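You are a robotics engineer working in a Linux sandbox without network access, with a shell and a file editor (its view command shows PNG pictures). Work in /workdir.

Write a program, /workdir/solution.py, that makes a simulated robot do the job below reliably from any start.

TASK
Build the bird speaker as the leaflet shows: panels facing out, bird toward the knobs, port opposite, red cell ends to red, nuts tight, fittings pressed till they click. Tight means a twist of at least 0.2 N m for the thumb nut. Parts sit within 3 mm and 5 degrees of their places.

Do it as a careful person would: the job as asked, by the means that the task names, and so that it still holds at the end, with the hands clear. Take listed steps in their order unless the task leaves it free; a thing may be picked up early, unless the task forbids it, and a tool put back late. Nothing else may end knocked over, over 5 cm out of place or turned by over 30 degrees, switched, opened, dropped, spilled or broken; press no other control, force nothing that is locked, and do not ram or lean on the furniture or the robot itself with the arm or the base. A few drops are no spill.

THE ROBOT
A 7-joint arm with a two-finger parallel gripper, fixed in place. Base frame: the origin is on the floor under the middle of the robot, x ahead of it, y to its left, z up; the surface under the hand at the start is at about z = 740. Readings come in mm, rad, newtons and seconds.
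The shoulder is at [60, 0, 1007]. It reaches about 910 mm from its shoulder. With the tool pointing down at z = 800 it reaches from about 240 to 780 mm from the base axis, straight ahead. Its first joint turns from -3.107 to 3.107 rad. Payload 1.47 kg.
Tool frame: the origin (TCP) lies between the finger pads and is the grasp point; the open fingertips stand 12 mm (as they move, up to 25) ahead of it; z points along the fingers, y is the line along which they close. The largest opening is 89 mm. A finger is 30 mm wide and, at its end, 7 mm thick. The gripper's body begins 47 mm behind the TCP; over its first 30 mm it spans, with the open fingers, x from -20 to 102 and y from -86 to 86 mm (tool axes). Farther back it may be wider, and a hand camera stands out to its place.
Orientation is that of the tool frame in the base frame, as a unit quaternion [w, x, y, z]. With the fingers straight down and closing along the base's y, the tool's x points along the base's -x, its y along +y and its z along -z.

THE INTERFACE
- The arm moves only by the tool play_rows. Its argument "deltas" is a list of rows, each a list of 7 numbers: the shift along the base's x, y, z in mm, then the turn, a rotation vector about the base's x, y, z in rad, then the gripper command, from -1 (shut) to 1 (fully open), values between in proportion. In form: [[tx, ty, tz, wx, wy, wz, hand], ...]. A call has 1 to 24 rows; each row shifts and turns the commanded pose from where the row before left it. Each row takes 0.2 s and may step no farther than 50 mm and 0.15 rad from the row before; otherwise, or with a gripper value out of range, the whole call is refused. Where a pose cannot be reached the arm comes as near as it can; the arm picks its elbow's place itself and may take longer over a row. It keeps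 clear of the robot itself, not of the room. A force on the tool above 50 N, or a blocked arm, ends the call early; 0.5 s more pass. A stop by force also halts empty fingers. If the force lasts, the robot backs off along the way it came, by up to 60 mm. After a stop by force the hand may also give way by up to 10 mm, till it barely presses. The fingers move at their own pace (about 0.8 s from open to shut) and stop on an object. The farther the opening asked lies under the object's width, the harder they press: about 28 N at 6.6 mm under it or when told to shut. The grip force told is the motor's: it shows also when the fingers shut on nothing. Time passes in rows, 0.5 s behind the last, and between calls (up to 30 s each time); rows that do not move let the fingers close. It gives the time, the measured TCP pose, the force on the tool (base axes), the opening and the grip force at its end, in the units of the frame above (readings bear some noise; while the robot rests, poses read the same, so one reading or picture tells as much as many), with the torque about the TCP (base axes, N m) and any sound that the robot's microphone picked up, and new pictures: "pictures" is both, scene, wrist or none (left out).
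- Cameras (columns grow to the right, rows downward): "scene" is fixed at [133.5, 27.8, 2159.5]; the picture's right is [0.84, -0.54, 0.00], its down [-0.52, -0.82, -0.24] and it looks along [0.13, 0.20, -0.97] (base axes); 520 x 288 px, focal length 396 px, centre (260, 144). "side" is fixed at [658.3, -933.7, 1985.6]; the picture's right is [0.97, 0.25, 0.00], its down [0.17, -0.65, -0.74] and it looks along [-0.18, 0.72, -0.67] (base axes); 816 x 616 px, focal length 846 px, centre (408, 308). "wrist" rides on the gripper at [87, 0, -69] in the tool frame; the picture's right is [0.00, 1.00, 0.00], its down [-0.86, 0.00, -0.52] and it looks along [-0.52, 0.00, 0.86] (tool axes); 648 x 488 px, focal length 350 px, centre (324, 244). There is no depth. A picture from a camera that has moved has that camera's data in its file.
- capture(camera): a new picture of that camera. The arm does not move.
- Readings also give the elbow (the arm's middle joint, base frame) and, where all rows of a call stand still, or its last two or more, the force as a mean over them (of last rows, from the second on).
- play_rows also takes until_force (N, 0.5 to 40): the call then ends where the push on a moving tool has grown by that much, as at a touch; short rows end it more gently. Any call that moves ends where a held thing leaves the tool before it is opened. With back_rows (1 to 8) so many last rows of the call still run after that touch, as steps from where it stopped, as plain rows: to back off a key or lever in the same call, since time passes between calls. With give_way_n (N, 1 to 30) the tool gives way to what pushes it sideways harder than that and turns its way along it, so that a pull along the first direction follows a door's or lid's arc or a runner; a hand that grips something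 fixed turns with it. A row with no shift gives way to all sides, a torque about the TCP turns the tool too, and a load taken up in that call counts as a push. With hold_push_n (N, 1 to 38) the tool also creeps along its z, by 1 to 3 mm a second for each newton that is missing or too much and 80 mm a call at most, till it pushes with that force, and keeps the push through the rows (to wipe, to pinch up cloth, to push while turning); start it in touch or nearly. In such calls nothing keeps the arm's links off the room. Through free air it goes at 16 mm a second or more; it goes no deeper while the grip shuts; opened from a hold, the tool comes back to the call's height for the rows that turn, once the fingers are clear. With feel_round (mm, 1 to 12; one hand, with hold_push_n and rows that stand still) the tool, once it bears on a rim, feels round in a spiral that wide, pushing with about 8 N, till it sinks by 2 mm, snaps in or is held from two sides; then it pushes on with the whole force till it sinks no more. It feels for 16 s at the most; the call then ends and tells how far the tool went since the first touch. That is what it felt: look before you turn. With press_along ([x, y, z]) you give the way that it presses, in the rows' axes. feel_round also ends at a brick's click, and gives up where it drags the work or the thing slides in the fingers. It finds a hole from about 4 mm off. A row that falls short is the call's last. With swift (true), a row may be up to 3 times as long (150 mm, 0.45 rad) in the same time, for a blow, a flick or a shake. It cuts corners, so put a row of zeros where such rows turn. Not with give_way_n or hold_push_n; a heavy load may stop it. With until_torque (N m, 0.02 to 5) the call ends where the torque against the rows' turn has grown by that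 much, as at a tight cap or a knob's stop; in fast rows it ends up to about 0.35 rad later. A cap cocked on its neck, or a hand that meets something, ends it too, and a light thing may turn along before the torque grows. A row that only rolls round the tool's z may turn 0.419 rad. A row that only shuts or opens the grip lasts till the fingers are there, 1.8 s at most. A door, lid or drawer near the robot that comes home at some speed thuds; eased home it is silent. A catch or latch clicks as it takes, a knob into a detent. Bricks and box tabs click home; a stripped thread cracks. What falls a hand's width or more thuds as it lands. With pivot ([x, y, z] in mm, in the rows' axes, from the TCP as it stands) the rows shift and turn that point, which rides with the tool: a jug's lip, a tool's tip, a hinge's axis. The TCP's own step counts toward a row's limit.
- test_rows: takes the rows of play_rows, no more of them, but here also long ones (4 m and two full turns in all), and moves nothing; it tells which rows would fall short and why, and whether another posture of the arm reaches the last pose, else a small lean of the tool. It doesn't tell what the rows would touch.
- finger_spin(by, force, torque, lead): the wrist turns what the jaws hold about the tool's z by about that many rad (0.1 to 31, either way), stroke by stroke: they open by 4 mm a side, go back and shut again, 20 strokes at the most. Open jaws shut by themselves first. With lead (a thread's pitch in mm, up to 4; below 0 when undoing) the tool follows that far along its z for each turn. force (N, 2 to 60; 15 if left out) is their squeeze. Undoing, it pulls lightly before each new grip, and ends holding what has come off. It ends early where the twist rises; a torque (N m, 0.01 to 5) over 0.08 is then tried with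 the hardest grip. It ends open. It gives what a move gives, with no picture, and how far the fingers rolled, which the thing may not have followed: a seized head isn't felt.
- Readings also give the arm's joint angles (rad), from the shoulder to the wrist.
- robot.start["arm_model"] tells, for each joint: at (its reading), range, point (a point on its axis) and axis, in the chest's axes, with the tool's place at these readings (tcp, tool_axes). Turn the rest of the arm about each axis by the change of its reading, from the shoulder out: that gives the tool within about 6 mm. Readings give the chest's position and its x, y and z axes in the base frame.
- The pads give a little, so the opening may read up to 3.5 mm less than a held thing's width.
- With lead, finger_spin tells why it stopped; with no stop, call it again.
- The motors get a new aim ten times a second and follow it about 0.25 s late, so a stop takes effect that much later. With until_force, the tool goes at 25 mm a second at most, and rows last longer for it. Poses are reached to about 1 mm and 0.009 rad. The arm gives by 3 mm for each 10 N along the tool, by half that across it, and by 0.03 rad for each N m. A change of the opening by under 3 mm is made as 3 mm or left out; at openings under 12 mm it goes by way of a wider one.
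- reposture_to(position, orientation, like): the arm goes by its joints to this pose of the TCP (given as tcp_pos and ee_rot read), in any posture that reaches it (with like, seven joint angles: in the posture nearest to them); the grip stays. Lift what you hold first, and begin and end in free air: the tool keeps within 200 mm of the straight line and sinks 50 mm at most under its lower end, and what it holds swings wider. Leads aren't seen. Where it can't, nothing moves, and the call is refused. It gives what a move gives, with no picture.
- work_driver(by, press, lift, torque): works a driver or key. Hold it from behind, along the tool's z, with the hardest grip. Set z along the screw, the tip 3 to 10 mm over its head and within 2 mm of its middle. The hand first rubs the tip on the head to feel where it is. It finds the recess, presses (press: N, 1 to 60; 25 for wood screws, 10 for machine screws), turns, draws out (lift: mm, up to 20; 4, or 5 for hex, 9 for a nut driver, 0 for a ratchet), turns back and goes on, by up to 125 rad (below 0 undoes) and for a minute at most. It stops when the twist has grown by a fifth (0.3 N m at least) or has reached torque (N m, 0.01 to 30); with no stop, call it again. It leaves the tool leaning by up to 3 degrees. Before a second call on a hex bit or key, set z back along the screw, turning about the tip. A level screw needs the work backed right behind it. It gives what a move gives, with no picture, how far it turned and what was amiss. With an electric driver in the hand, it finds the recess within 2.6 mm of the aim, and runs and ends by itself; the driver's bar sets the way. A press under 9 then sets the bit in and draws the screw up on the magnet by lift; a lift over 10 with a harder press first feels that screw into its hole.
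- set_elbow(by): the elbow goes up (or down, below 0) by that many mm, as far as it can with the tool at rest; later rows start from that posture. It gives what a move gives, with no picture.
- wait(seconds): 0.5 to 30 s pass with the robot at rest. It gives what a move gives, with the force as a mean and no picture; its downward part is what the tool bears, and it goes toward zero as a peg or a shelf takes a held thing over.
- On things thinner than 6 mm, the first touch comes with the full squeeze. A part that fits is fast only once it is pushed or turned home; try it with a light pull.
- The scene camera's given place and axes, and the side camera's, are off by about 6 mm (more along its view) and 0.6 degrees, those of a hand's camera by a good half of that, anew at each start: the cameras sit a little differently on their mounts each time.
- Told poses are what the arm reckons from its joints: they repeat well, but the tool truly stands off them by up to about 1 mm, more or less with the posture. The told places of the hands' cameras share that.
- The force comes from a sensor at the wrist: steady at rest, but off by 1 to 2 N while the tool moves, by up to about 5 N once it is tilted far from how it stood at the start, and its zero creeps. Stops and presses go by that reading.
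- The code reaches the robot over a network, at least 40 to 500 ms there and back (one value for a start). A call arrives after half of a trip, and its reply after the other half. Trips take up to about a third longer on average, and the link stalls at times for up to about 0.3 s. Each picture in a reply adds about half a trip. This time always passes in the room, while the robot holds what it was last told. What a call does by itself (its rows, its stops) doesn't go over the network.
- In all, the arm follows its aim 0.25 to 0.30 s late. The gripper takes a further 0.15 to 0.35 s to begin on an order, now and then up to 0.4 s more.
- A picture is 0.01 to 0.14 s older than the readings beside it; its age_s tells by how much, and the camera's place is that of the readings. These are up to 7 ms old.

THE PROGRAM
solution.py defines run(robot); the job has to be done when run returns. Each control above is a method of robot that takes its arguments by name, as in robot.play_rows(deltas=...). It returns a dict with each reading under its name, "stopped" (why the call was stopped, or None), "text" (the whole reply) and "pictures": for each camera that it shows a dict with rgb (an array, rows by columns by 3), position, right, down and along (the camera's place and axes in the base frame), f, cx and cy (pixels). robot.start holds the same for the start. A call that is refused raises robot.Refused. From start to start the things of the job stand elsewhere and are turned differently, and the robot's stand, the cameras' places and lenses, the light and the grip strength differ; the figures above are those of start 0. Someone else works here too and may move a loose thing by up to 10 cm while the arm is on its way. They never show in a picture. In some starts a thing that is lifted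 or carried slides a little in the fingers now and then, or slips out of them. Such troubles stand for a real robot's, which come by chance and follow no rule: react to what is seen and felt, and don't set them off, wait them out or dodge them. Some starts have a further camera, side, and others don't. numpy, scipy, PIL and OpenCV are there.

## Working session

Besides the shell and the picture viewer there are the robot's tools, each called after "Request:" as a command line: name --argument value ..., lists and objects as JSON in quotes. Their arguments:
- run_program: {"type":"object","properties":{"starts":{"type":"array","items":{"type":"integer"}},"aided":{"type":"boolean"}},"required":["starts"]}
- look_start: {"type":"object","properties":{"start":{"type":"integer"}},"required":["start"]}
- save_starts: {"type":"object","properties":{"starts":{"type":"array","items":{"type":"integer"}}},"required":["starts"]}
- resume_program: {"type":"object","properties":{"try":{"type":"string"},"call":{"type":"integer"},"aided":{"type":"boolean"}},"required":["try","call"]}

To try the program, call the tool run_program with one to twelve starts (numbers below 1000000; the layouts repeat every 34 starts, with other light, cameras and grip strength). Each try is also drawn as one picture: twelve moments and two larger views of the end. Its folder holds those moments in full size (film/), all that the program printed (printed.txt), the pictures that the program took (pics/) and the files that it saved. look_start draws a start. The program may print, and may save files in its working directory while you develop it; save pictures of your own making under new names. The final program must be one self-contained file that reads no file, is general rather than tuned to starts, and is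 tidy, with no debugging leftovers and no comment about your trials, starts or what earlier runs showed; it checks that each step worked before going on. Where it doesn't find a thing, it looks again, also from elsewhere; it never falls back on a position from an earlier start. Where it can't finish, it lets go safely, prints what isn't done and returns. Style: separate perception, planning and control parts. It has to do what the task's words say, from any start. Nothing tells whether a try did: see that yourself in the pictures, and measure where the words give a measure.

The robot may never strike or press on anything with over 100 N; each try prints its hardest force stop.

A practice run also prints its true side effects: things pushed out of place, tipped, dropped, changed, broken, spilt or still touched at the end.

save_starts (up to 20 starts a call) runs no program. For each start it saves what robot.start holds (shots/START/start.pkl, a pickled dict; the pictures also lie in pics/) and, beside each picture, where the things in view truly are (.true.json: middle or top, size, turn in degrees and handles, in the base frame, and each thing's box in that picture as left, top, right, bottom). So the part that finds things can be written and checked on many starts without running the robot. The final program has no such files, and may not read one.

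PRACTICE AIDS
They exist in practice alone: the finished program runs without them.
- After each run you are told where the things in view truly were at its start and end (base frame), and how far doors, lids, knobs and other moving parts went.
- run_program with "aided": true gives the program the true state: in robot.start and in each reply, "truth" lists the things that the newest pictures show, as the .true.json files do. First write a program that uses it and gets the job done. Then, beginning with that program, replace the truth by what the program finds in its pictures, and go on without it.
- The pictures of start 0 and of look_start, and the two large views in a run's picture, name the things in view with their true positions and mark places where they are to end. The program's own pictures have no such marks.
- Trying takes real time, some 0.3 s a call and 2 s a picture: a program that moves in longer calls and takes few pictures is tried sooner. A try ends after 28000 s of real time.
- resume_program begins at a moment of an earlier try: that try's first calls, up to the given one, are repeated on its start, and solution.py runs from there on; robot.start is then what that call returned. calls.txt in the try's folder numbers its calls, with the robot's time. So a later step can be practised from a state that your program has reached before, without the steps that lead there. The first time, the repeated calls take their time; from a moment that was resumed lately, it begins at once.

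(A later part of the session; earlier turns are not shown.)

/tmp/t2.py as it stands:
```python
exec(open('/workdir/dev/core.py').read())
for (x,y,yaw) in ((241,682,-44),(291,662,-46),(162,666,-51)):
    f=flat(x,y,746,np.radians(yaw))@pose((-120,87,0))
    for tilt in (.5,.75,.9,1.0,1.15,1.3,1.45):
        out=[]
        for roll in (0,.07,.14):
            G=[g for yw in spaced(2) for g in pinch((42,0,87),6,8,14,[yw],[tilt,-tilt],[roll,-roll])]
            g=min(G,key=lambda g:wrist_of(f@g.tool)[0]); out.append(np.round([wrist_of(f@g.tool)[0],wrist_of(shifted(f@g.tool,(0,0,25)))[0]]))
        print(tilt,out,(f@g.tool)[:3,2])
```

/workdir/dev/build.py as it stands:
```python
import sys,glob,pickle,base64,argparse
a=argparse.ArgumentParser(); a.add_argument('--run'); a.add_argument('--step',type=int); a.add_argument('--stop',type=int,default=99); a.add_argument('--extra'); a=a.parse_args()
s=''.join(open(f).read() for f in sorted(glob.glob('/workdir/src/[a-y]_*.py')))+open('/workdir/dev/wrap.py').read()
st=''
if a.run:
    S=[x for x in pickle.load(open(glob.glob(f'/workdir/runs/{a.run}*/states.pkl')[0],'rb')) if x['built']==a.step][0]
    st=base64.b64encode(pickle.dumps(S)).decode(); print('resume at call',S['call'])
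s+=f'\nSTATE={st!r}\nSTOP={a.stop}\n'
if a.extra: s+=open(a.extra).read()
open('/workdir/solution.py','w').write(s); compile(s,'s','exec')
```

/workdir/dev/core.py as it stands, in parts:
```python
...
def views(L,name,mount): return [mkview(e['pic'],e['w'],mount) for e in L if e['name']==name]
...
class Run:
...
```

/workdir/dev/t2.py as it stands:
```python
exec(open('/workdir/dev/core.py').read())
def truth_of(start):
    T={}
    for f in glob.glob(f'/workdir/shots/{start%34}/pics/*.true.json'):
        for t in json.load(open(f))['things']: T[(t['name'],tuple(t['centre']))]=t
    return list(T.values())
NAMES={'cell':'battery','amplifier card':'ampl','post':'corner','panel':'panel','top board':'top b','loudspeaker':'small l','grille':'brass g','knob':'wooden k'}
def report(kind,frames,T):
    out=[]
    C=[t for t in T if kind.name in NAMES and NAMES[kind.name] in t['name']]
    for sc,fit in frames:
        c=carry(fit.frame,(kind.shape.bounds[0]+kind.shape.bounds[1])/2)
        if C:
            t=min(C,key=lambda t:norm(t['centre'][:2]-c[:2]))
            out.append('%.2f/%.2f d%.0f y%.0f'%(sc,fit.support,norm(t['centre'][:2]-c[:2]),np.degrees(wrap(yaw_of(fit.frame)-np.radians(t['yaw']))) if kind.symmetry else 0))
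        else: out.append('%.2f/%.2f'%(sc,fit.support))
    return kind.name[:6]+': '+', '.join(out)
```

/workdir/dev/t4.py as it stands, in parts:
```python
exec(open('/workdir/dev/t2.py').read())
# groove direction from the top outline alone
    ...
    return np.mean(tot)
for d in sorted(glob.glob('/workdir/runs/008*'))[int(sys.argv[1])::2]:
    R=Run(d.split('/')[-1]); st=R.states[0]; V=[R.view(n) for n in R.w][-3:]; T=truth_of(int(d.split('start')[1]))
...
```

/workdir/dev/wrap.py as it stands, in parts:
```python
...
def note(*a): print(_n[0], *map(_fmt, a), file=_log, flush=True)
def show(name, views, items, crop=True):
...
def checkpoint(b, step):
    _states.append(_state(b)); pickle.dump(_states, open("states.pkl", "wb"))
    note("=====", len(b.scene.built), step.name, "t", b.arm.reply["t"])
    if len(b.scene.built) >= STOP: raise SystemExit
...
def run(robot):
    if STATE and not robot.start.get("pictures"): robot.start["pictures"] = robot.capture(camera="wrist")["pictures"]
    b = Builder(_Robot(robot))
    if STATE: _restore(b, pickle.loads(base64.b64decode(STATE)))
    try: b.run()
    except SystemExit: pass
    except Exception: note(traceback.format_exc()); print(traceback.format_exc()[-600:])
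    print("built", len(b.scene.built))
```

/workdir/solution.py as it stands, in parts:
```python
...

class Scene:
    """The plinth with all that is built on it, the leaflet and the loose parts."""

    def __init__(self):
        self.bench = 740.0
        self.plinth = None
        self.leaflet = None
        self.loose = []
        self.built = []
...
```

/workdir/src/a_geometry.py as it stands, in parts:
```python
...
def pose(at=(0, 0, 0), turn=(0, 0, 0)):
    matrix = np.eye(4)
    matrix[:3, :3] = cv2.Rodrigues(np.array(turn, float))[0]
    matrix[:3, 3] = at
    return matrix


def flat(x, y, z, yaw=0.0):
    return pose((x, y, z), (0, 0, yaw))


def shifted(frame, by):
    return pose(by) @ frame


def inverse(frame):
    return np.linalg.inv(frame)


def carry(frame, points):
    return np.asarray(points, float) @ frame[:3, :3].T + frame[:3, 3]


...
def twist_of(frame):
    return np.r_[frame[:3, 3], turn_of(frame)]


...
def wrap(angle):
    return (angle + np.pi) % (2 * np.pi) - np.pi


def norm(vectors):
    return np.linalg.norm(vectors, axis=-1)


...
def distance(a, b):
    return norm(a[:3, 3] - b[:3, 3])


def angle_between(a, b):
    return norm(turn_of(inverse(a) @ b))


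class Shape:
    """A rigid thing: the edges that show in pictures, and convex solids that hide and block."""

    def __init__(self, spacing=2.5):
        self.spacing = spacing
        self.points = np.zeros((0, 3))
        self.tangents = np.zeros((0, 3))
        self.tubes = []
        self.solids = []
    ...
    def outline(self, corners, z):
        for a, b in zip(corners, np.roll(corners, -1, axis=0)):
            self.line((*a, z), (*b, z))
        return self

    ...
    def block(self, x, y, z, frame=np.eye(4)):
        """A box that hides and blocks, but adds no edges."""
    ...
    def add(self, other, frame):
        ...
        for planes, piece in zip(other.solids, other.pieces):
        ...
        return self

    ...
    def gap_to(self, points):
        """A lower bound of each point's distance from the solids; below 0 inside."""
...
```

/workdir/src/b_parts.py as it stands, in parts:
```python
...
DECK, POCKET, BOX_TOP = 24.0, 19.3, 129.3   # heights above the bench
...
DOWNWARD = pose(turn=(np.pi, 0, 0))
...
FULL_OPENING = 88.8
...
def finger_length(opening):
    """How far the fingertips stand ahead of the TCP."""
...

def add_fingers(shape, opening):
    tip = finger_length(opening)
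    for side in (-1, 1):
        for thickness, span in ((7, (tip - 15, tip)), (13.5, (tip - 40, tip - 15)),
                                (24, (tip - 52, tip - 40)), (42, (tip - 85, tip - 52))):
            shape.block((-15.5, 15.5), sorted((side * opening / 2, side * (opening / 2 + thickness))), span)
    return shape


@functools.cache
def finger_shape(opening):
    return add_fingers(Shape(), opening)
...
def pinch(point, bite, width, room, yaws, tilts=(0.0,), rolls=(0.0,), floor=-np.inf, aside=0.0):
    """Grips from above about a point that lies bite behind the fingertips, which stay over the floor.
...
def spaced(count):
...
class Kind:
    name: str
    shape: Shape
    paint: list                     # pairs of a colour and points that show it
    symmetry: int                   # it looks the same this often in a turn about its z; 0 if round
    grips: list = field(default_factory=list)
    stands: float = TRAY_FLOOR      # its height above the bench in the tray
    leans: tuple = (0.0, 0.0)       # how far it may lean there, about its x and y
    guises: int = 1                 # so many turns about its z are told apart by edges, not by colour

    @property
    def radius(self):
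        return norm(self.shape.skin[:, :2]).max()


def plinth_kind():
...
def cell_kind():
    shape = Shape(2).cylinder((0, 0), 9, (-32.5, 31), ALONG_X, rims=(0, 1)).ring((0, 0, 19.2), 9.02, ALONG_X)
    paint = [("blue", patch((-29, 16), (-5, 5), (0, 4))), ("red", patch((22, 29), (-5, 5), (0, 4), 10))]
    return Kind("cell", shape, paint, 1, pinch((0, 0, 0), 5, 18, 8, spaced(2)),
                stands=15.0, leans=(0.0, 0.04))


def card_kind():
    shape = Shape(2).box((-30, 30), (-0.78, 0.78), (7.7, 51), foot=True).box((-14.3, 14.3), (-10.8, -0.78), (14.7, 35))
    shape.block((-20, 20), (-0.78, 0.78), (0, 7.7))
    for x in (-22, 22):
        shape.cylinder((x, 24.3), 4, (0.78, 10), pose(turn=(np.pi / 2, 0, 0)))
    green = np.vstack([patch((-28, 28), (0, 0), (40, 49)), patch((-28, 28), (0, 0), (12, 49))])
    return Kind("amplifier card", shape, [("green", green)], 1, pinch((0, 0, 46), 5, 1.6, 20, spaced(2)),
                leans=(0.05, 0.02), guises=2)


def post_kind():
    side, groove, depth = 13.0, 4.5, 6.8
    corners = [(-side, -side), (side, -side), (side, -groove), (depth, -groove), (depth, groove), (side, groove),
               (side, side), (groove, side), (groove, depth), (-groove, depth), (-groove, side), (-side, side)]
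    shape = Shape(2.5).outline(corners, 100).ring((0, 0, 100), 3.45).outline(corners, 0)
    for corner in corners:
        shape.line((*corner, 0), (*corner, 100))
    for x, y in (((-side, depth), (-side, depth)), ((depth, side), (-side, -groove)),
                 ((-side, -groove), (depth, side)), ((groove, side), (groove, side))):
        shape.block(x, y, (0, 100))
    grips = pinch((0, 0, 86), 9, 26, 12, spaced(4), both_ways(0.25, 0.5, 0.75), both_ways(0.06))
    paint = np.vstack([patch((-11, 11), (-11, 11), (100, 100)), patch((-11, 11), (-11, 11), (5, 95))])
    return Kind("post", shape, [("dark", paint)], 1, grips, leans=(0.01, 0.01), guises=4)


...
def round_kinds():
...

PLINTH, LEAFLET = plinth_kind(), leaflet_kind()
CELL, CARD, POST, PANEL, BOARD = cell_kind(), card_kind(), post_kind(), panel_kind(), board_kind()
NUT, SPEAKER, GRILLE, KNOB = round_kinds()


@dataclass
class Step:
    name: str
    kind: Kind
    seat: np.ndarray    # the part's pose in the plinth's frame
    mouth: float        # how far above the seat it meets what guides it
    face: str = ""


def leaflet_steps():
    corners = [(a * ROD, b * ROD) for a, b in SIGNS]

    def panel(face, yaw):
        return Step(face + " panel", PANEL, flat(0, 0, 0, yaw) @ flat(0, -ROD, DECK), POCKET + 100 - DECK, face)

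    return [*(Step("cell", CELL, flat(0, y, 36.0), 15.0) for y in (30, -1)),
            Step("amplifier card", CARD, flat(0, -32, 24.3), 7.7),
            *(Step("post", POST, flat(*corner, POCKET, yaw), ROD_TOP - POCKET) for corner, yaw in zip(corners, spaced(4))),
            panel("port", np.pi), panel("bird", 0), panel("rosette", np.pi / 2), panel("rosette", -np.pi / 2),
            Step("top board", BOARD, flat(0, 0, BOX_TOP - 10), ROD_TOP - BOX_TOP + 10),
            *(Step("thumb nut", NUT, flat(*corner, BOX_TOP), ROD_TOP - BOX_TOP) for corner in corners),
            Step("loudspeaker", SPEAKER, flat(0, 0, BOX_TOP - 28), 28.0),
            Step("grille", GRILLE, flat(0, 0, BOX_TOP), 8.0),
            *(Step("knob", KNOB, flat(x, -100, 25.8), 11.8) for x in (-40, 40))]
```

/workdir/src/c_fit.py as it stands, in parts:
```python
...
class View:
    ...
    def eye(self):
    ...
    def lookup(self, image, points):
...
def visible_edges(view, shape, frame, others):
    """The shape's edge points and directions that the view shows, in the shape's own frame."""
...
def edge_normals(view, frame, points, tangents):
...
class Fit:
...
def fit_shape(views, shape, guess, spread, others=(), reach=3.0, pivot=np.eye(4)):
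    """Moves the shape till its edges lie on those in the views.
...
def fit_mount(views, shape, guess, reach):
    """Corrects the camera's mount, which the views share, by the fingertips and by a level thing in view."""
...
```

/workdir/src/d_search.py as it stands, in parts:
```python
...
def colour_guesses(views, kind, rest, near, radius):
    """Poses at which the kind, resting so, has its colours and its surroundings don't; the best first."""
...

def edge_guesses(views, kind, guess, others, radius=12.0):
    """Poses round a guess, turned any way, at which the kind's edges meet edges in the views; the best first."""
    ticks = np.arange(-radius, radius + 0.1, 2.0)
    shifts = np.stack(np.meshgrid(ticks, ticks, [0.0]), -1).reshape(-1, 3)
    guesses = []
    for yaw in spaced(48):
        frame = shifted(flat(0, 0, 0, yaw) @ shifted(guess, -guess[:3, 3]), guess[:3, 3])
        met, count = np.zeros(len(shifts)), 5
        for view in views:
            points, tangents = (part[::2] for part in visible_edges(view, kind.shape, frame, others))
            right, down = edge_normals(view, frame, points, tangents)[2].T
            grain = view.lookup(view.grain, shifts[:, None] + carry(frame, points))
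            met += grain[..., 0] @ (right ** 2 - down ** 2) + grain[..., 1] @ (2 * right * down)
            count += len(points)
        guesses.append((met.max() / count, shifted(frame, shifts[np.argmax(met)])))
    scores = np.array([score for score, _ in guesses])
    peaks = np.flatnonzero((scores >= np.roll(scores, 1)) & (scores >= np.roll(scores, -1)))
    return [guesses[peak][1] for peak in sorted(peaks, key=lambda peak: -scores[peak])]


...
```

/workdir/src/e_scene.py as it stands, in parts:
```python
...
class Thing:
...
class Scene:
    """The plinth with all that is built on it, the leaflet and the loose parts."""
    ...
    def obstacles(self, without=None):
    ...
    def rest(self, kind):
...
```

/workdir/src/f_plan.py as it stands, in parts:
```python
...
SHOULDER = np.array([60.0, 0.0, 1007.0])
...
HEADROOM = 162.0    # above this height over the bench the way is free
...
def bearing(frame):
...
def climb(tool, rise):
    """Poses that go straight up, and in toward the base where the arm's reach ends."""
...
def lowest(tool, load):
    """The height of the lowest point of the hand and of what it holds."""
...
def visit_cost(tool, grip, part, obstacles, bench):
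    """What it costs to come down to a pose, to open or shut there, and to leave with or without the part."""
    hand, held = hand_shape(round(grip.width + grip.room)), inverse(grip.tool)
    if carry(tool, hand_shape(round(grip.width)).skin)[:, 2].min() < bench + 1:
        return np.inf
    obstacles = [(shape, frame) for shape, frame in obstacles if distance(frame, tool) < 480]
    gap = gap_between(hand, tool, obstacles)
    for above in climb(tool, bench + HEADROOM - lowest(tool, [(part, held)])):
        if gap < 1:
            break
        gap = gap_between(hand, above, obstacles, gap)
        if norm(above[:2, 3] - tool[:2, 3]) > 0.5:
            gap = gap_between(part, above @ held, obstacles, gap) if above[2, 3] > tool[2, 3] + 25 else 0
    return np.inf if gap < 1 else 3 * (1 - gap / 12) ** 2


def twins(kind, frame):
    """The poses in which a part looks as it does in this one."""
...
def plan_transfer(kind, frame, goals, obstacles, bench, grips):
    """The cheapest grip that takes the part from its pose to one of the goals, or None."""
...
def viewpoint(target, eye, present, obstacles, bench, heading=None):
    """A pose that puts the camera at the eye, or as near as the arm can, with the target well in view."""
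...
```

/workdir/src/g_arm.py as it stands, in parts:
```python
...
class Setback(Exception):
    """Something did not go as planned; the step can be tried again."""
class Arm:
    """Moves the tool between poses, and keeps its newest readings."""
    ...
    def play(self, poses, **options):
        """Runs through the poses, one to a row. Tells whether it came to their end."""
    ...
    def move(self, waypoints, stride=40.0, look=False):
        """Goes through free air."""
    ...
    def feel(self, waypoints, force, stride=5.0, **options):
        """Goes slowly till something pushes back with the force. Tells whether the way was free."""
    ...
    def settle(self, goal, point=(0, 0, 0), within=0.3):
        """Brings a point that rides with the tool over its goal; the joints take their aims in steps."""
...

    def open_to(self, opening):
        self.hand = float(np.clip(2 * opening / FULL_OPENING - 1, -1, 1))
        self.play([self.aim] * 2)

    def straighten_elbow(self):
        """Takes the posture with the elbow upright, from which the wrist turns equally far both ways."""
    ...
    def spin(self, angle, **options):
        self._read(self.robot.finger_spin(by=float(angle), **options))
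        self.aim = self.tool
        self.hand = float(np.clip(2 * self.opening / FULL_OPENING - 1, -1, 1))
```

```bash
cd /workdir && python3 - <<'E'
s=open('src/b_parts.py').read()
s=s.replace('''    guises: int = 1                 # so many turns about its z are told apart by edges, not by colour
''','''    guises: int = 1                 # so many turns about its z are told apart by edges, not by colour
    telltale: Shape = None          # the edges that tell them apart
''')
s=s.replace('''leans=(0.05, 0.02), guises=2)''','''leans=(0.05, 0.02), guises=2, telltale=shape)''')
s=s.replace('''    return Kind("post", shape, [("dark", paint)], 1, grips, leans=(0.01, 0.01), guises=4)''','''    top = Shape(1.0).outline(corners, 100).block((-side, depth), (-side, depth), (0, 100))
    return Kind("post", shape, [("dark", paint)], 1, grips, leans=(0.01, 0.01), guises=4, telltale=top)''')
s=s.replace('''    face: str = ""


def leaflet''','''    face: str = ""
    catch: float = 0.0  # how far above the seat a fitting that clicks in has to be pressed


def leaflet''')
s=s.replace('flat(0, y, 36.0), 15.0)','flat(0, y, 36.0), 15.0, catch=8.0)').replace('flat(0, -32, 24.3), 7.7)','flat(0, -32, 24.3), 7.7, catch=6.0)')
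s=s.replace('BOX_TOP - 28), 28.0)','BOX_TOP - 28), 28.0, catch=6.0)').replace('flat(0, 0, BOX_TOP), 8.0)','flat(0, 0, BOX_TOP), 8.0, catch=6.0)').replace('25.8), 11.8)','25.8), 11.8, catch=10.0)')
s=s.replace('''PLINTH, LEAFLET = plinth_kind()''','''PLINTH, LEAFLET = plinth_kind()''')
s=s.replace('''NUT, SPEAKER, GRILLE, KNOB = round_kinds()
''','''NUT, SPEAKER, GRILLE, KNOB = round_kinds()
FITTINGS, CASE = (BOARD, CELL, SPEAKER, GRILLE, NUT, KNOB, CARD), (PANEL, POST)
''')
open('src/b_parts.py','w').write(s)

s=open('src/d_search.py').read()
a=s.index('def edge_guesses')
s=s[:a]+'''def edge_share(views, shape, frame, others, shifts=np.zeros((1, 3))):
    """How well the shape's edges meet edges in the views, for each of the shifts."""
    met, count = np.zeros(len(shifts)), 5
    for view in views:
        points, tangents = visible_edges(view, shape, frame, others)
        points, tangents = points[::1 + len(points) // 150], tangents[::1 + len(points) // 150]
        right, down = edge_normals(view, frame, points, tangents)[2].T
        grain = view.lookup(view.grain, shifts[:, None] + carry(frame, points))
        met += grain[..., 0] @ (right ** 2 - down ** 2) + grain[..., 1] @ (2 * right * down)
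        count += len(points)
    return met / count


def edge_guesses(views, shape, guess, others, radius=12.0):
    """Poses round a guess, turned any way, at which the shape's edges show; the best first."""
    ticks = np.arange(-radius, radius + 0.1, 2.0)
    shifts = np.stack(np.meshgrid(ticks, ticks, [0.0]), -1).reshape(-1, 3)
    frames = [turned(guess, yaw) for yaw in spaced(48)]
    shares = np.array([edge_share(views, shape, frame, others, shifts) for frame in frames])
    best = shares.max(axis=1)
    peaks = np.flatnonzero((best >= np.roll(best, 1)) & (best >= np.roll(best, -1)))
    return [shifted(frames[peak], shifts[np.argmax(shares[peak])]) for peak in peaks[np.argsort(-best[peaks])]]


def fit_resting(views, kind, guess, others, shift, turn):
    """Fits a thing that rests as in the guess, but may be off by so much."""
    spread = [shift, shift, 0.3, kind.leans[0] + 1e-4, kind.leans[1] + 1e-4, turn if kind.symmetry else 1e-4]
    return fit_shape(views, kind.shape, guess, spread, others, reach=max(0.7 * shift, 3))


def guise_shares(views, kind, frame, others):
    """How well each of the look-alike turns of a thing agrees with the views."""
    return np.array([edge_share(views, kind.telltale, frame @ flat(0, 0, 0, yaw), others)[0] for yaw in spaced(kind.guises)])


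def overlaps(shape, frame, others):
    return any(np.mean(other.gap_to(carry(inverse(place) @ frame, shape.skin)) < 0.5) > 0.15
               for other, place in around(frame, others, 300))


def find(views, kind, rest, near, radius, count=1, others=()):
    """Up to so many things of a kind within the radius, each with its certainty; the most certain first."""
    found = []
    for score, guess in itertools.islice(colour_guesses(views, kind, rest, near, radius), count + 3):
        if overlaps(kind.shape, guess, others):
            continue
        close = around(guess, others, 250)
        starts = edge_guesses(views, kind.shape, guess, close)[:2] if kind.guises > 1 else [guess]
        fit = max((fit_resting(views, kind, start, close, 5 + kind.radius / 20, 0.1) for start in starts),
                  key=lambda fit: fit.support)
        if kind.guises > 1:
            yaw = spaced(kind.guises)[np.argmax(guise_shares(views, kind, fit.frame, close))]
            fit = fit_resting(views, kind, fit.frame @ flat(0, 0, 0, yaw), close, 1.0, 0.03)
        found.append((score * fit.support, fit.frame))
    chosen = []
    for certainty, frame in sorted(found, key=lambda entry: -entry[0]):
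        if not overlaps(kind.shape, frame, [(kind.shape, place) for _, place in chosen]):
            chosen.append((certainty, frame))
    return chosen[:count]
'''
open('src/d_search.py','w').write(s)

s=open('src/a_geometry.py').read()
s=s.replace('''def inverse(frame):''','''def turned(frame, yaw):
    """The frame turned about the vertical through its origin."""
    return flat(*frame[:3, 3], yaw) @ shifted(frame, -frame[:3, 3])


def inverse(frame):''')
s=s.replace('''class Shape:''','''def around(frame, things, radius):
    """Those pairs of a shape and its pose that lie within the radius of a frame."""
    return [(shape, place) for shape, place in things if distance(place, frame) < radius]


class Shape:''')
open('src/a_geometry.py','w').write(s)
E
cat > dev/t3.py <<'E'
exec(open('/workdir/dev/t2.py').read())
for d in sorted(glob.glob('/workdir/runs/008*'))[int(sys.argv[1])::2]:
    R=Run(d.split('/')[-1]); st=R.states[0]; V=[R.view(n) for n in R.w]; T=truth_of(int(d.split('start')[1]))
    for name,VV in (('far',(V[:3],V[:3])),('near',(V[-6:-3]+V[1:2],V[-3:]+V[2:3]))):
        S=Scene(); S.bench=st['bench']; S.plinth=Thing(PLINTH,st['plinth']['frame']); S.leaflet=Thing(LEAFLET,st['leaflet']['frame'])
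        t0=time.time(); L=[]
        for vs,ks in zip(VV,(((BOARD,1),(CELL,2),(SPEAKER,1),(GRILLE,1),(NUT,4),(KNOB,2),(CARD,1)),((PANEL,4),(POST,4)))):
            near=np.mean([v.eye for v in vs],0)
            for k,n in ks:
                if name=='far' and k.guises>1: continue
                F=find(vs,k,S.rest(k),near,300 if name=='near' else 520,n+1,S.obstacles()); L.append(report(k,[(c,Fit(f,0)) for c,f in F],T).replace('/0.00','').replace(' y0','').replace(' y-0','').replace('0.','.'))
                for _,f in F[:n]: S.loose.append(Thing(k,f))
        print(d[-7:],name,'|'.join(L),'%.0f s'%(time.time()-t0))
E
(python3 dev/t3.py 0 > /tmp/a & python3 dev/t3.py 1 > /tmp/b; wait); cat /tmp/a /tmp/b
```

```text
start19 far top bo: .71 d2 y90|cell: .82 d1, .77 d1|loudsp: .66 d3, .08 d465|grille: .60 d2, .08 d147|thumb : .73, .69, .69, .63, .20|knob: .64 d2, .64 d53|panel: .68 d5 y180, .67 d7 y180, .65 d1, .62 d1, .16 d335 y176 14 s
start19 near top bo: .75 d2 y90|cell: .74 d2, .74 d1|loudsp: .72 d2, .07 d444|grille: .63 d2, .08 d152|thumb : .74, .72, .70, .69, .15|knob: .68 d53, .66 d2|amplif: .41 d1, .13 d313 y-76|panel: .68 d2, .63 d5 y180, .61 d6 y180, .61 d5 y180, .16 d200 y-5|post: .41 d1, .40 d2 y-1, .37 d2 y1, .37 d1 15 s
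_start3 far top bo: .72 d2 y90|cell: .78 d2, .70 d3|loudsp: .69 d3, .11 d580|grille: .66 d2, .14 d141|thumb : .77, .75, .65, .26, .22|knob: .65 d3, .65 d55|panel: .70 d3, .64 d3, .47 d3 y-180, .24 d286 y-2, .23 d343 y-22 9 s
_start3 near top bo: .75 d2 y90|cell: .77 d3, .76 d3|loudsp: .69 d2, .10 d392|grille: .59 d2, .11 d141|thumb : .72, .70, .70, .69, .18|knob: .68 d3, .67 d54|amplif: .47 d2|panel: .73 d2 y180, .64 d1 y180, .61 d1 y180, .51 d3 y180, .15 d229 y-1|post: .48 d3, .43 d2 y1, .43 d2 y-1, .41 d2, .04 d209 y150 13 s
start39 far top bo: .72 d0 y90|cell: .80 d0 y1, .78 d1|loudsp: .66 d0, .12 d337|grille: .58 d0, .13 d198|thumb : .74, .72, .69, .68, .26|knob: .68 d1, .68 d51|panel: .75 d0, .73 d1, .54 d2 y-180, .51 d3, .21 d352 y176 7 s
start39 near top bo: .74 d0 y90|cell: .78 d0 y1, .76 d1 y1|loudsp: .65 d1, .08 d366|grille: .57 d0, .11 d200|thumb : .59, .58, .57, .57, .23|knob: .66 d1, .64 d51|amplif: .45 d1 y-1|panel: .57 d1 y1, .54 d0 y-1, .43 d3 y-178, .39 d2 y1, .18 d197 y5|post: .46 d2, .36 d1, .36 d0, .32 d1 y1 13 s
_start7 far top bo: .66 d0 y90|cell: .73 d1 y-1, .72 d1 y-1|loudsp: .59 d1, .14 d523|grille: .56 d1, .07 d176|thumb : .69, .69, .66, .59, .21|knob: .62 d1, .61 d53|panel: .64 d2, .59 d1 y-180, .58 d2, .55 d2, .16 d264 5 s
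_start7 near top bo: .68 d0 y90|cell: .69 d1 y-1, .66 d1|loudsp: .65 d1, .04 d368|grille: .57 d1, .10 d162|thumb : .67, .67, .66, .65, .17|knob: .62 d53, .61 d1|amplif: .35 d1|panel: .72 d1, .67 d1, .65 d4 y-180, .58 d4 y-180, .18 d125 y83|post: .44 d1, .33 d0 y-1, .33 d0 y-1, .30 d1 y-2 11 s
_start2 far top bo: .72 d1 y89|cell: .81 d2 y1, .79 d2|loudsp: .66 d2, .15 d455|grille: .56 d1, .12 d143|thumb : .74, .74, .73, .70, .21|knob: .63 d52, .62 d1|panel: .64 d5 y180, .62 d4 y180, .54 d2 y180, .47 d2 y180, .21 d181 y2 9 s
_start2 near top bo: .73 d1 y90|cell: .77 d2, .76 d2|loudsp: .74 d2, .07 d428|grille: .54 d1, .12 d223|thumb : .72, .70, .69, .66, .19|knob: .67 d1, .65 d51|amplif: .46 d2 y-1, .09 d343 y5|panel: .72 d1, .68 d1, .65 d5 y180, .51 d2 y180|post: .41 d2, .37 d0 y-1, .36 d2 y-1, .35 d1 y-1 14 s
start34 far top bo: .75 d0 y91|cell: .81 d1 y1, .78 d0, .10 d31 y-76|loudsp: .70 d0, .09 d433|grille: .63 d1, .11 d154|thumb : .77, .76, .73, .72, .25|knob: .68 d1, .67 d53|panel: .73 d3 y-180, .63 d3, .57 d7, .51 d4 y-180, .11 d204 y13 9 s
start34 near top bo: .76 d1 y91|cell: .75 d0 y1, .73 d1 y1|loudsp: .71 d1, .12 d434|grille: .56 d1, .11 d163|thumb : .73, .72, .72, .72, .19|knob: .71 d1, .71 d53|amplif: .43 d1|panel: .77 d1, .74 d2, .66 d2, .61 d3 y-180, .20 d153 y5|post: .47 d1 y1, .46 d1, .45 d2, .43 d1 y1 16 s
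start46 far top bo: .73 d1 y90|cell: .79 d2, .79 d2, .49 d655 y-6|loudsp: .66 d1, .08 d770|grille: .65 d2, .14 d147|thumb : .52, .41, .34, .26, .19|knob: .67 d51, .64 d1|panel: .77 d5 y-180, .72 d1, .61 d1, .56 d1 y-180, .22 d308 y-1 11 s
start46 near top bo: .69 d1 y90|cell: .65 d2, .61 d2|loudsp: .60 d1, .07 d275|grille: .56 d1|thumb : .53, .51, .47, .44|knob: .61 d1, .20 d47|amplif: .46 d2, .09 d11 y24|panel: .68 d5 y-180, .67 d2, .62 d2, .55 d2 y-179, .21 d204 y-1|post: .47 d1 y1, .42 d1 y1, .41 d1 y2, .39 d1 y-1 14 s
_start9 far top bo: .77 d1 y90|cell: .74 d1, .71 d1, .43 d653 y-9|loudsp: .76 d2, .15 d561|grille: .64 d1, .14 d163|thumb : .72, .72, .63, .30, .25|knob: .20 d690|panel: .68 d1, .67 d1, .52 d4, .21 d363 y-172, .19 d239 y88 12 s
_start9 near top bo: .77 d1 y90|cell: .56 d1, .45 d7 y6|loudsp: .64 d2|grille: .58 d1, .10 d475|thumb : .67, .65, .52|knob: .61 d1, .19 d21|amplif: .60 d1 y1, .09 d22 y-6|panel: .70 d1, .64 d1, .63 d5 y-180, .59 d0, .19 d230 y8|post: .50 d1 y1, .48 d0, .44 d1, .34 d1 18 s
```

```bash
cd /workdir && cat > src/e_scene.py <<'E'


# =============================================================================
# Perception: what is known of the bench
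# =============================================================================


@dataclass(eq=False)
class Thing:
    kind: Kind
    frame: np.ndarray
    face: str = ""


class Scene:
    """The plinth with all that is built on it, the leaflet and the loose parts."""

    def __init__(self):
        self.bench = 740.0
        self.plinth = None
        self.leaflet = None
        self.loose = []
        self.slots = []
        self.built = []
        self.assembly = PLINTH.shape

    def build(self, step):
        self.built.append(step)
        self.assembly = Shape().add(self.assembly, np.eye(4)).add(step.kind.shape, step.seat)

    def obstacles(self, without=None):
        things = [thing for thing in (self.leaflet, *self.loose) if thing and thing is not without]
        plinth = [(self.assembly, self.plinth.frame)] if self.plinth and without is not self.plinth else []
        return plinth + [(thing.kind.shape, thing.frame) for thing in things]

    def rest(self, kind):
        return flat(0, 0, self.bench + kind.stands)

    def all_of(self, *kinds):
        return [thing for thing in self.loose if thing.kind in kinds]

    def missing(self, kind):
        return sum(step.kind is kind for step in leaflet_steps()[len(self.built):]) - len(self.all_of(kind))

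    def calibrate(self, views):
        """Finds how the camera sits on its mount, and the bench's height, from views round the plinth."""
        for reach in (7, 3, 2):
            self.plinth.frame = fit_mount(views, PLINTH.shape, self.plinth.frame, reach)
        self.bench = self.plinth.frame[2, 3]
        return min(fit_shape([view], PLINTH.shape, self.plinth.frame, [1e-4] * 6, reach=1).support for view in views)

    def locate(self, views, kinds, near, radius):
        """Looks for all the parts of these kinds that are not known to be elsewhere."""
        for kind in kinds:
            before = [thing for thing in self.all_of(kind) if norm(thing.frame[:2, 3] - near[:2]) < radius]
            self.loose = [thing for thing in self.loose if thing not in before]
            count = self.missing(kind)
            for certainty, frame in find(views, kind, self.rest(kind), near, radius, count, self.obstacles()) if count > 0 else ():
                note("found", kind.name, certainty, frame[:3, 3])
                if certainty > (0.2 if kind.guises > 1 else 0.28):
                    same = [thing for thing in before if thing.face and distance(thing.frame, frame) < 12]
                    self.loose.append(same[0] if same else Thing(kind, frame))

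    def refit(self, thing, views, load=(), shift=3.0):
        others = around(thing.frame, [*self.obstacles(without=thing), *load], 300)
        if thing is self.plinth:
            return fit_shape(views, self.assembly, thing.frame, [shift, shift, 0.3, 1e-4, 1e-4, 0.02], others, reach=shift)
        fit = fit_resting(views, thing.kind, thing.frame, others, 2 * shift, 0.06)
        if thing.kind.guises > 1:
            shares = guise_shares(views, thing.kind, fit.frame, others)
            note("guises", shares)
            if shares.max() > shares[0] + 0.05:
                guess = fit.frame @ flat(0, 0, 0, spaced(len(shares))[np.argmax(shares)])
                fit = fit_resting(views, thing.kind, guess, others, 1.0, 0.03)
        return fit


def fit_held(view, kind, held, grip):
    """Where a part lies in the hand: it shifts and turns between the pads, but hardly across them."""
    pads = inverse(held) @ pose((0, 0, finger_length(grip.width) - 5))
    fit = fit_shape([view], kind.shape, view.tool @ held, [1.0, 0.6, 0.4, 0.004, 0.012, 0.004], reach=3, pivot=pads)
    return Fit(inverse(view.tool) @ fit.frame, fit.support)
E
cat > src/h_job.py <<'E'


# =============================================================================
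# Control: the job
# =============================================================================


class Builder:
    def __init__(self, robot):
        self.arm = Arm(robot)
        self.scene = Scene()
        self.part = self.grip = self.held = None

    @property
    def load(self):
        return [(self.part.kind.shape, self.held)] if self.part else []

    def travel(self, goal, look=False):
        """Goes up into free air, across, and down to the goal."""
        arm, ceiling = self.arm, self.scene.bench + HEADROOM
        if norm((goal - arm.aim)[:2, 3]) < 10 and angle_between(goal, arm.aim) < 0.1:
            return arm.move([goal], look=look)
        up = climb(arm.aim, ceiling - lowest(arm.aim, self.load))
        down = climb(goal, ceiling - lowest(goal, self.load))
        arm.move([*up, *down[::-1], goal], look=look)

    def look_at(self, target, eye, heading=None):
        tool = viewpoint(target, eye, self.arm.tool, self.scene.obstacles(), self.scene.bench, heading)
        self.travel(tool, look=True)
        return self.arm.view

    def overlook(self, direction, radius, height):
        spoke = np.array([np.cos(direction), np.sin(direction), 0])
        foot = SHOULDER * (1, 1, 0) + self.scene.bench * Z
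        return self.look_at(foot + radius * spoke, foot + (radius - 70) * spoke + height * Z, heading=direction)

    def look_round(self, target, height=300):
        toward = np.arctan2(*(SHOULDER - target)[1::-1])
        eyes = [target + (130 * np.cos(toward + turn), 130 * np.sin(toward + turn), height) for turn in (-1.9, 0, 1.9)]
        return [self.look_at(target, eye) for eye in eyes]

    def survey(self):
        arm, scene = self.arm, self.scene
        arm.move(climb(arm.aim, 1090 - arm.aim[2, 3]))
        arm.move([flat(340, 290, 1100, 0.8) @ DOWNWARD])
        arm.straighten_elbow()
        views = [self.overlook(0.85, 570, 520)]
        scene.plinth = Thing(PLINTH, find(views, PLINTH, scene.rest(PLINTH), (400, 400), 400)[0][1])
        centre, middle = scene.plinth.frame[:3, 3], bearing(scene.plinth.frame)
        radius = norm(centre[:2] - SHOULDER[:2])
        views += [self.overlook(middle + side * 0.4, radius + 70, 400) for side in (-1, 1)]
        close = []
        for turn, height, pitch in ((2.2, 200, 0), (0.8, 270, 0.35), (-0.8, 210, -0.2), (-2.2, 270, 0.2)):
            tool = flat(*centre[:2], scene.bench + height, middle + turn) @ DOWNWARD
            self.travel(tool @ pose((0, 0, height - 40), pitch * Y) @ pose((0, 0, 40 - height)), look=True)
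            close.append(arm.view)
        note("calibration", scene.calibrate(close + views[:1]), twist_of(arm.mount), scene.bench)
        scene.leaflet = Thing(LEAFLET, find(views, LEAFLET, scene.rest(LEAFLET), centre, 400)[0][1])
        for kinds, height in ((FITTINGS, 20), (CASE, 60)):
            scene.locate(views, [kind for kind in kinds if kind is not CARD], centre, 520)
            places = np.array([thing.frame[:2, 3] for thing in scene.all_of(*kinds)])
            target = np.r_[np.mean(np.percentile(places, (15, 85), axis=0), axis=0), scene.bench + height]
            scene.loose = [thing for thing in scene.loose if thing.kind not in kinds]
            scene.locate(self.look_round(target), kinds, target, 280)
        show("survey", views, scene.obstacles(), False)

    def name_panels(self):
        scene = self.scene
        for panel in scene.all_of(PANEL):
            if panel.frame[:2, 1] @ (panel.frame[:2, 3] - SHOULDER[:2]) < 0:
                panel.frame = panel.frame @ flat(0, 0, 0, np.pi)
            self.look_at(carry(panel.frame, (0, 0, 55)), carry(panel.frame, (0, -170, 260)))
            note("panel view", panel.frame[:3].ravel().round(3).tolist())
        panels = sorted(scene.all_of(PANEL), key=lambda panel: panel.frame[:2, 3] @ panel.frame[:2, 1])
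        for panel, face in zip(sorted(panels[:2], key=lambda panel: bearing(panel.frame)) + panels[2:], ("port", "bird", "rosette", "rosette")):
            panel.face = face

    def spot(self, part, plan):
        """Looks at a part from just above it. Tells whether the plan still holds."""
        arm, scene, grip = self.arm, self.scene, plan.grip
        tool = part.frame @ grip.tool
        arm.set_hand(grip.width + grip.room)
        self.travel(climb(tool, top_of(part) + 25 - lowest(tool, []))[-1], look=True)
        fit = scene.refit(part, [arm.view])
        note("spot", fit.support, twist_of(inverse(part.frame) @ fit.frame), "cost", plan.cost, grip.cost)
        show("spot", [arm.view], [(part.kind.shape, fit.frame)])
        if fit.support < 0.45:
            raise Setback(f"the {part.kind.name} is not where it was seen")
        same = distance(fit.frame, part.frame) < 6 and angle_between(fit.frame, part.frame) < 0.15
        part.frame = fit.frame
        return same

    def take(self, part, grip):
        arm, scene = self.arm, self.scene
        tool = part.frame @ grip.tool
        arm.move([shifted(tool, (top_of(part) + 3 - lowest(tool, [])) * Z)], stride=10)
        if not arm.feel([tool], 6, stride=3) and arm.tool[2, 3] > tool[2, 3] + 1.5:
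            raise Setback(f"something is in the way of the {part.kind.name}")
        arm.settle(tool, within=0.7)
        arm.open_to(0)
        note("grip", arm.opening, arm.reply["grip_force"], arm.force, twist_of(inverse(tool) @ arm.tool))
        if abs(arm.opening - grip.width) > 1.5:
            raise Setback(f"the fingers missed the {part.kind.name}")
        scene.loose.remove(part)
        error = twist_of(inverse(tool) @ arm.tool)
        self.part, self.grip = part, grip
        self.held = pose((-error[0], 0, -error[2]), (0, -error[4], 0)) @ inverse(grip.tool)
        free = arm.feel([shifted(tool, 15 * Z)], 25)
        note("lift", free, arm.opening, arm.force)

    def fetch(self, part, goals, grips):
        """Takes a part so that it can be brought to one of the goals; gives that goal."""
        scene = self.scene
        for _ in range(3):
            plan = plan_transfer(part.kind, part.frame, goals, scene.obstacles(without=part), scene.bench, grips)
            if plan is None:
                return None
            if self.spot(part, plan):
                self.take(part, plan.grip)
                return plan.goal
        raise Setback(f"the {part.kind.name} looks different each time")

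    def sight(self):
        arm, scene = self.arm, self.scene
        fit = fit_held(arm.view, self.part.kind, self.held, self.grip)
        load = [(self.part.kind.shape, arm.tool @ fit.frame)]
        base = scene.refit(scene.plinth, [arm.view], load)
        note("held", fit.support, twist_of(fit.frame @ self.grip.tool), "plinth", base.support,
             twist_of(inverse(scene.plinth.frame) @ base.frame))
        show("sight", [arm.view], [*load, (scene.assembly, base.frame)], False)
        if fit.support < 0.35 or base.support < 0.35:
            raise Setback("the part or the plinth is not where it should be")
        self.held, scene.plinth.frame = fit.frame, shifted(base.frame, (scene.bench - base.frame[2, 3]) * Z)

    def over(self, seat, height):
        """The tool's pose with the part at that height above its seat."""
        return shifted(self.scene.plinth.frame @ seat, height * Z) @ inverse(self.held)

    def height_over(self, seat):
        return (self.arm.tool @ self.held)[2, 3] - (self.scene.plinth.frame @ seat)[2, 3]

    def aim_at(self, step, seat):
        arm = self.arm
        self.travel(climb(self.over(seat, 0), self.scene.bench + HEADROOM - lowest(self.over(seat, 0), self.load))[-1], look=True)
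        self.sight()
        self.travel(self.over(seat, step.mouth + 4), look=True)
        self.sight()
        arm.settle(self.over(seat, step.mouth + 1.5), self.held[:3, 3])

    def state(self, name, seat):
        arm = self.arm
        note(name, twist_of(inverse(self.scene.plinth.frame @ seat) @ arm.tool @ self.held), arm.force, arm.reply["moment"], "clicks", arm.clicks,
             arm.reply["stopped"], [line for line in arm.reply["text"].split("\n") if not re.match(r"(t|tcp_pos|ee_rot|force|moment|width|grip_force|joint|elbow|chest)", line)])

    def insert(self, step, seat):
        arm, clicks = self.arm, self.arm.clicks
        self.state("aimed", seat)
        for _ in range(4):
            height = self.height_over(seat)
            levels = [level for level in np.arange(height - 1.5, -2.6, -1.5) if level > height - 5 or level < 12 or (height - level) % 4.5 < 0.1]
            arm.play([shifted(arm.aim, (level - height) * Z) for level in levels], until_force=5.0)
            self.state("down", seat)
            if self.height_over(seat) < max(step.catch, 1.5) or step.kind is NUT:
                break
            arm.press(8, rows=4, feel_round=3.0)
            self.state("round", seat)
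        for force in (14, 24, 34) if step.catch else ():
            if arm.clicks == clicks:
                arm.press(force)
                self.state("press", seat)
        if step.kind is NUT:
            for _ in range(5):
                arm.spin(31, force=15, torque=0.3, lead=1.0)
                self.state("spin", seat)
                if self.height_over(seat) < 1:
                    break

    def let_go(self):
        arm, part = self.arm, self.part
        arm.aim = arm.tool
        arm.open_to(self.grip.width + self.grip.room)
        self.part = None
        arm.move(climb(arm.aim, 45), stride=15, look=True)
        return part

    def check(self, step, seat):
        scene, arm = self.scene, self.arm
        scene.plinth.frame = scene.refit(scene.plinth, [arm.view], [(step.kind.shape, scene.plinth.frame @ seat)]).frame
        place = scene.plinth.frame @ seat
        fit = fit_shape([arm.view], step.kind.shape, place, [0.3, 0.3, 3, 0.01, 0.01, 0.02], scene.obstacles())
        note("seated", fit.support, twist_of(inverse(place) @ fit.frame))
        show("seated", [arm.view], [(step.kind.shape, fit.frame), (scene.assembly, scene.plinth.frame)], False)

    def do(self, step):
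        scene = self.scene
        if step.face and not all(panel.face for panel in scene.all_of(PANEL)):
            self.name_panels()
        part = min((thing for thing in scene.all_of(step.kind) if thing.face == step.face),
                   key=lambda thing: norm(thing.frame[:2, 3] - SHOULDER[:2]))
        goal = self.fetch(part, twins(step.kind, scene.plinth.frame @ step.seat), step.kind.grips)
        if goal is None:
            raise Setback(f"no grip takes the {step.name} to its place")
        seat = inverse(scene.plinth.frame) @ goal
        self.aim_at(step, seat)
        self.insert(step, seat)
        self.let_go()
        self.check(step, seat)
        scene.build(step)

    def run(self):
        if not self.scene.plinth:
            self.survey()
        for step in leaflet_steps()[len(self.scene.built):]:
            checkpoint(self, step)
            self.do(step)


def run(robot):
    Builder(robot).run()
E
python3 - <<'E'
s=open('/workdir/src/g_arm.py').read()
s=s.replace('''    def open_to(self, opening):
        self.hand = float(np.clip(2 * opening / FULL_OPENING - 1, -1, 1))
''','''    def press(self, force, rows=10, **options):
        """Pushes straight down with the force."""
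        self.play([self.aim] * rows, hold_push_n=float(force), press_along=[0, 0, -1], **options)
        self.aim = shifted(self.tool, -0.3 * max(self.force[2], 0) * Z)

    def set_hand(self, opening):
        """The fingers go to this opening during the next move."""
        self.hand = float(np.clip(2 * opening / FULL_OPENING - 1, -1, 1))

    def open_to(self, opening):
        self.set_hand(opening)
''').replace('''        self.hand = float(np.clip(2 * self.opening / FULL_OPENING - 1, -1, 1))''','''        self.set_hand(self.opening)''')
open('/workdir/src/g_arm.py','w').write(s)
s=open('/workdir/src/e_scene.py').read()
s=s.replace('''class Scene:''','''def top_of(thing):
    return carry(thing.frame, thing.kind.shape.skin)[:, 2].max()


class Scene:''')
open('/workdir/src/e_scene.py','w').write(s)
E
python3 dev/build.py
```

```text
(no output)
```

Request:
run_program --starts '[0]' --aided true

```text
start 0: the program ran to its end; ended at 92 s after 21 calls; force stops 0; side effects: spk cell0 is still touched; spk nut2 is still touched; picture: runs/009_start0/film.png
truly, at the start (base frame, mm): speaker plinth middle [351.0, 387.0, 809.0], turned 163.0 degrees; corner post middle [12.0, 581.0, 796.0], turned -45.0 degrees; corner post middle [91.0, 584.0, 796.0], turned -154.0 degrees; corner post middle [152.0, 522.0, 796.0], turned 104.0 degrees; corner post middle [140.0, 454.0, 796.0], turned -45.0 degrees; bird panel middle [104.0, 631.0, 793.0], turned -45.0 degrees; port panel middle [193.0, 550.0, 793.0], turned -45.0 degrees; rosette panel middle [167.0, 695.0, 793.0], turned -45.0 degrees; rosette panel middle [252.0, 610.0, 793.0], turned -45.0 degrees; top board middle [599.0, 236.0, 761.0], turned -52.0 degrees; small loudspeaker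 middle [700.0, 169.0, 764.0], turned -52.0 degrees; brass grille middle [643.0, 122.0, 752.0], turned -52.0 degrees; amplifier card middle [484.0, 200.0, 771.0], turned -52.0 degrees; battery cell middle [548.0, 144.0, 755.0], turned -52.0 degrees; wooden knob middle [594.0, 75.0, 754.0], turned -52.0 degrees; battery cell middle [521.0, 123.0, 755.0], turned -52.0 degrees
truly, at the end (base frame, mm): speaker plinth middle [351.0, 387.0, 809.0], turned 163.0 degrees; corner post middle [12.0, 581.0, 796.0], turned -45.0 degrees; corner post middle [91.0, 584.0, 796.0], turned -154.0 degrees; corner post middle [152.0, 522.0, 796.0], turned 104.0 degrees; corner post middle [140.0, 454.0, 796.0], turned -45.0 degrees; bird panel middle [104.0, 631.0, 793.0], turned -45.0 degrees; port panel middle [193.0, 550.0, 793.0], turned -45.0 degrees; rosette panel middle [167.0, 695.0, 793.0], turned -45.0 degrees; rosette panel middle [252.0, 610.0, 793.0], turned -45.0 degrees; top board middle [599.0, 236.0, 761.0], turned -52.0 degrees; small loudspeaker middle [700.0, 169.0, 764.0], turned -52.0 degrees; brass grille middle [643.0, 122.0, 752.0], turned -52.0 degrees; amplifier card middle [484.0, 200.0, 771.0], turned -52.0 degrees; battery cell middle [549.0, 144.0, 755.0], turned -52.0 degrees; wooden knob middle [594.0, 75.0, 754.0], turned -52.0 degrees; battery cell middle [521.0, 123.0, 755.0], turned -52.0 degrees
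Traceback (most recent call last):
  File "solution.py", line 1426, in run
    try: b.run()
         ~~~~~^^
  File "solution.py", line 1359, in run
    self.do(step)
    ~~~~~~~^^^^^^
  File "solution.py", line 1344, in do
    goal = self.fetch(part, twins(step.kind, scene.plinth.frame @ step.seat), step.kind.grips)
  File "solution.py", line 1263, in fetch
    self.take(part, plan.grip)
    ~~~~~~~~~^^^^^^^^^^^^^^^^^
  File "solution.py", line 1242, in take
    raise Setback(f"something is in the way of the {part.kind.name}")
<run_path>.Setback: something is in the way of the cell

built 0
```

```bash
cd /workdir && cut -c1-200 runs/009_start0/log.txt | grep -v found | head -8; grep "found" runs/009_start0/log.txt | tail -20 | grep -i "cell\|nut"; tail -3 runs/009_start0/replies.txt | cut -c1-330; python3 dev/ov.py 009 19 -s .6
```

```text
10 calibration 0.62 [2.4 3.8 -4.4 | 1 -3 -1] 740.73
18 ===== 0 cell t 75.30
19 spot 0.72 [0.7 -0.9 -0.1 | -0 -13 -1] cost 3.21 0.00
21 Traceback (most recent call last):   File "solution.py", line 1426, in run     try: b.run()          ~~~~~^^   File "solution.py", line 1359, in run     self.do(step)     ~~~~~~~^^^^^^   File "solu
14 found thumb nut 0.65 [430.21 181.39 746.74]
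19 play_rows {'pictures': 'wrist'} 22 rows [ 336.05 -458.92 -217.68    0.      0.     -1.16] hand -0.41 -> t: 87.9 | tcp_pos: [521.6, 124.5, 812.2] | ee_rot: [0.0, 0.901, -0.434, -0.003] | force: [0.3, -0.3, 0.4] | moment: [0.04, 0.05, 0.02] | width: 25.9 | grip_force: 0.1 | joint angles: [0.223, 0.264, 0.038, 2.197, -0.009, 0.6
20 play_rows {} 4 rows [ -0.44  -0.93 -21.77  -0.01  -0.01  -0.  ] hand -0.41 -> t: 89.4 | tcp_pos: [521.3, 123.9, 790.7] | ee_rot: [0.0, 0.901, -0.434, 0.002] | force: [0.0, 0.2, 0.6] | moment: [-0.03, 0.01, 0.02] | width: 25.9 | grip_force: 0.1 | joint angles: [0.229, 0.307, 0.033, 2.215, -0.023, 0.618, 1.176] | elbow: [194.0,
21 play_rows {'until_force': 6.0} 6 rows [  0.    0.  -15.9   0.    0.    0. ] hand -0.41 -> t: 91.5 | tcp_pos: [521.4, 123.7, 777.9] | ee_rot: [0.0, 0.901, -0.434, 0.002] | force: [0.1, -1.0, 1.7] | moment: [0.02, 0.05, 0.03] | width: 25.9 | grip_force: 0.0 | joint angles: [0.23, 0.337, 0.031, 2.217, -0.024, 0.585, 1.178] | elb
```

View /workdir/v/m.png

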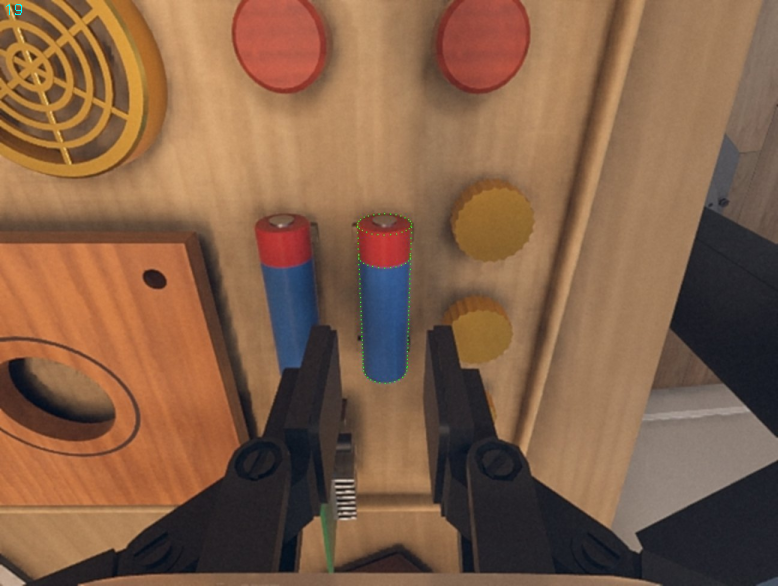

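```bash
cd /workdir && python3 - <<'E'
s=open('src/b_parts.py').read()
a=s.index('def add_fingers'); b=s.index('@functools.cache\ndef finger_shape')
s=s[:a]+'''def add_fingers(shape, opening):
    tip = finger_length(opening)
    for side in (-1, 1):
        for thickness, start, end in ((8.3, 0, 4), (10.2, 4, 9), (13.5, 9, 18), (19, 18, 34), (27, 34, 52), (42, 52, 85)):
            shape.block((-15.5, 15.5), sorted((side * opening / 2, side * (opening / 2 + thickness))), (tip - end, tip - start))
    return shape


'''+s[b:]
s=s.replace('pinch((0, 0, 0), 5, 18, 8, spaced(2))','pinch((0, 0, 0), 3.5, 18, 5, spaced(2))')
open('src/b_parts.py','w').write(s)
s=open('src/h_job.py').read()
s=s.replace('''        if not arm.feel([tool], 6, stride=3) and arm.tool[2, 3] > tool[2, 3] + 1.5:
            raise Setback(f"something is in the way of the {part.kind.name}")
        arm.settle(tool, within=0.7)
''','''        if arm.feel([tool], 6, stride=3):
            arm.settle(tool, within=0.7)
        elif arm.tool[2, 3] > tool[2, 3] + 2.5:
            raise Setback(f"something is in the way of the {part.kind.name}")
''')
s=s.replace('''        arm.move([shifted(tool, (top_of(part) + 3 - lowest(tool, [])) * Z)], stride=10)
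''','''        arm.settle(shifted(tool, (top_of(part) + 3 - lowest(tool, [])) * Z), within=0.8)
''')
open('src/h_job.py','w').write(s)
s=open('src/f_plan.py').read()
s=s.replace('if gap < 1:','if gap < 0.3:').replace('np.inf if gap < 1 else','np.inf if gap < 0.3 else')
open('src/f_plan.py','w').write(s)
s=open('dev/wrap.py').read()
s=s.replace('print(traceback.format_exc()[-600:])','print(traceback.format_exc()[-160:])')
open('dev/wrap.py','w').write(s)
E
python3 dev/build.py --run 009 --step 0
```

```text
resume at call 18
```

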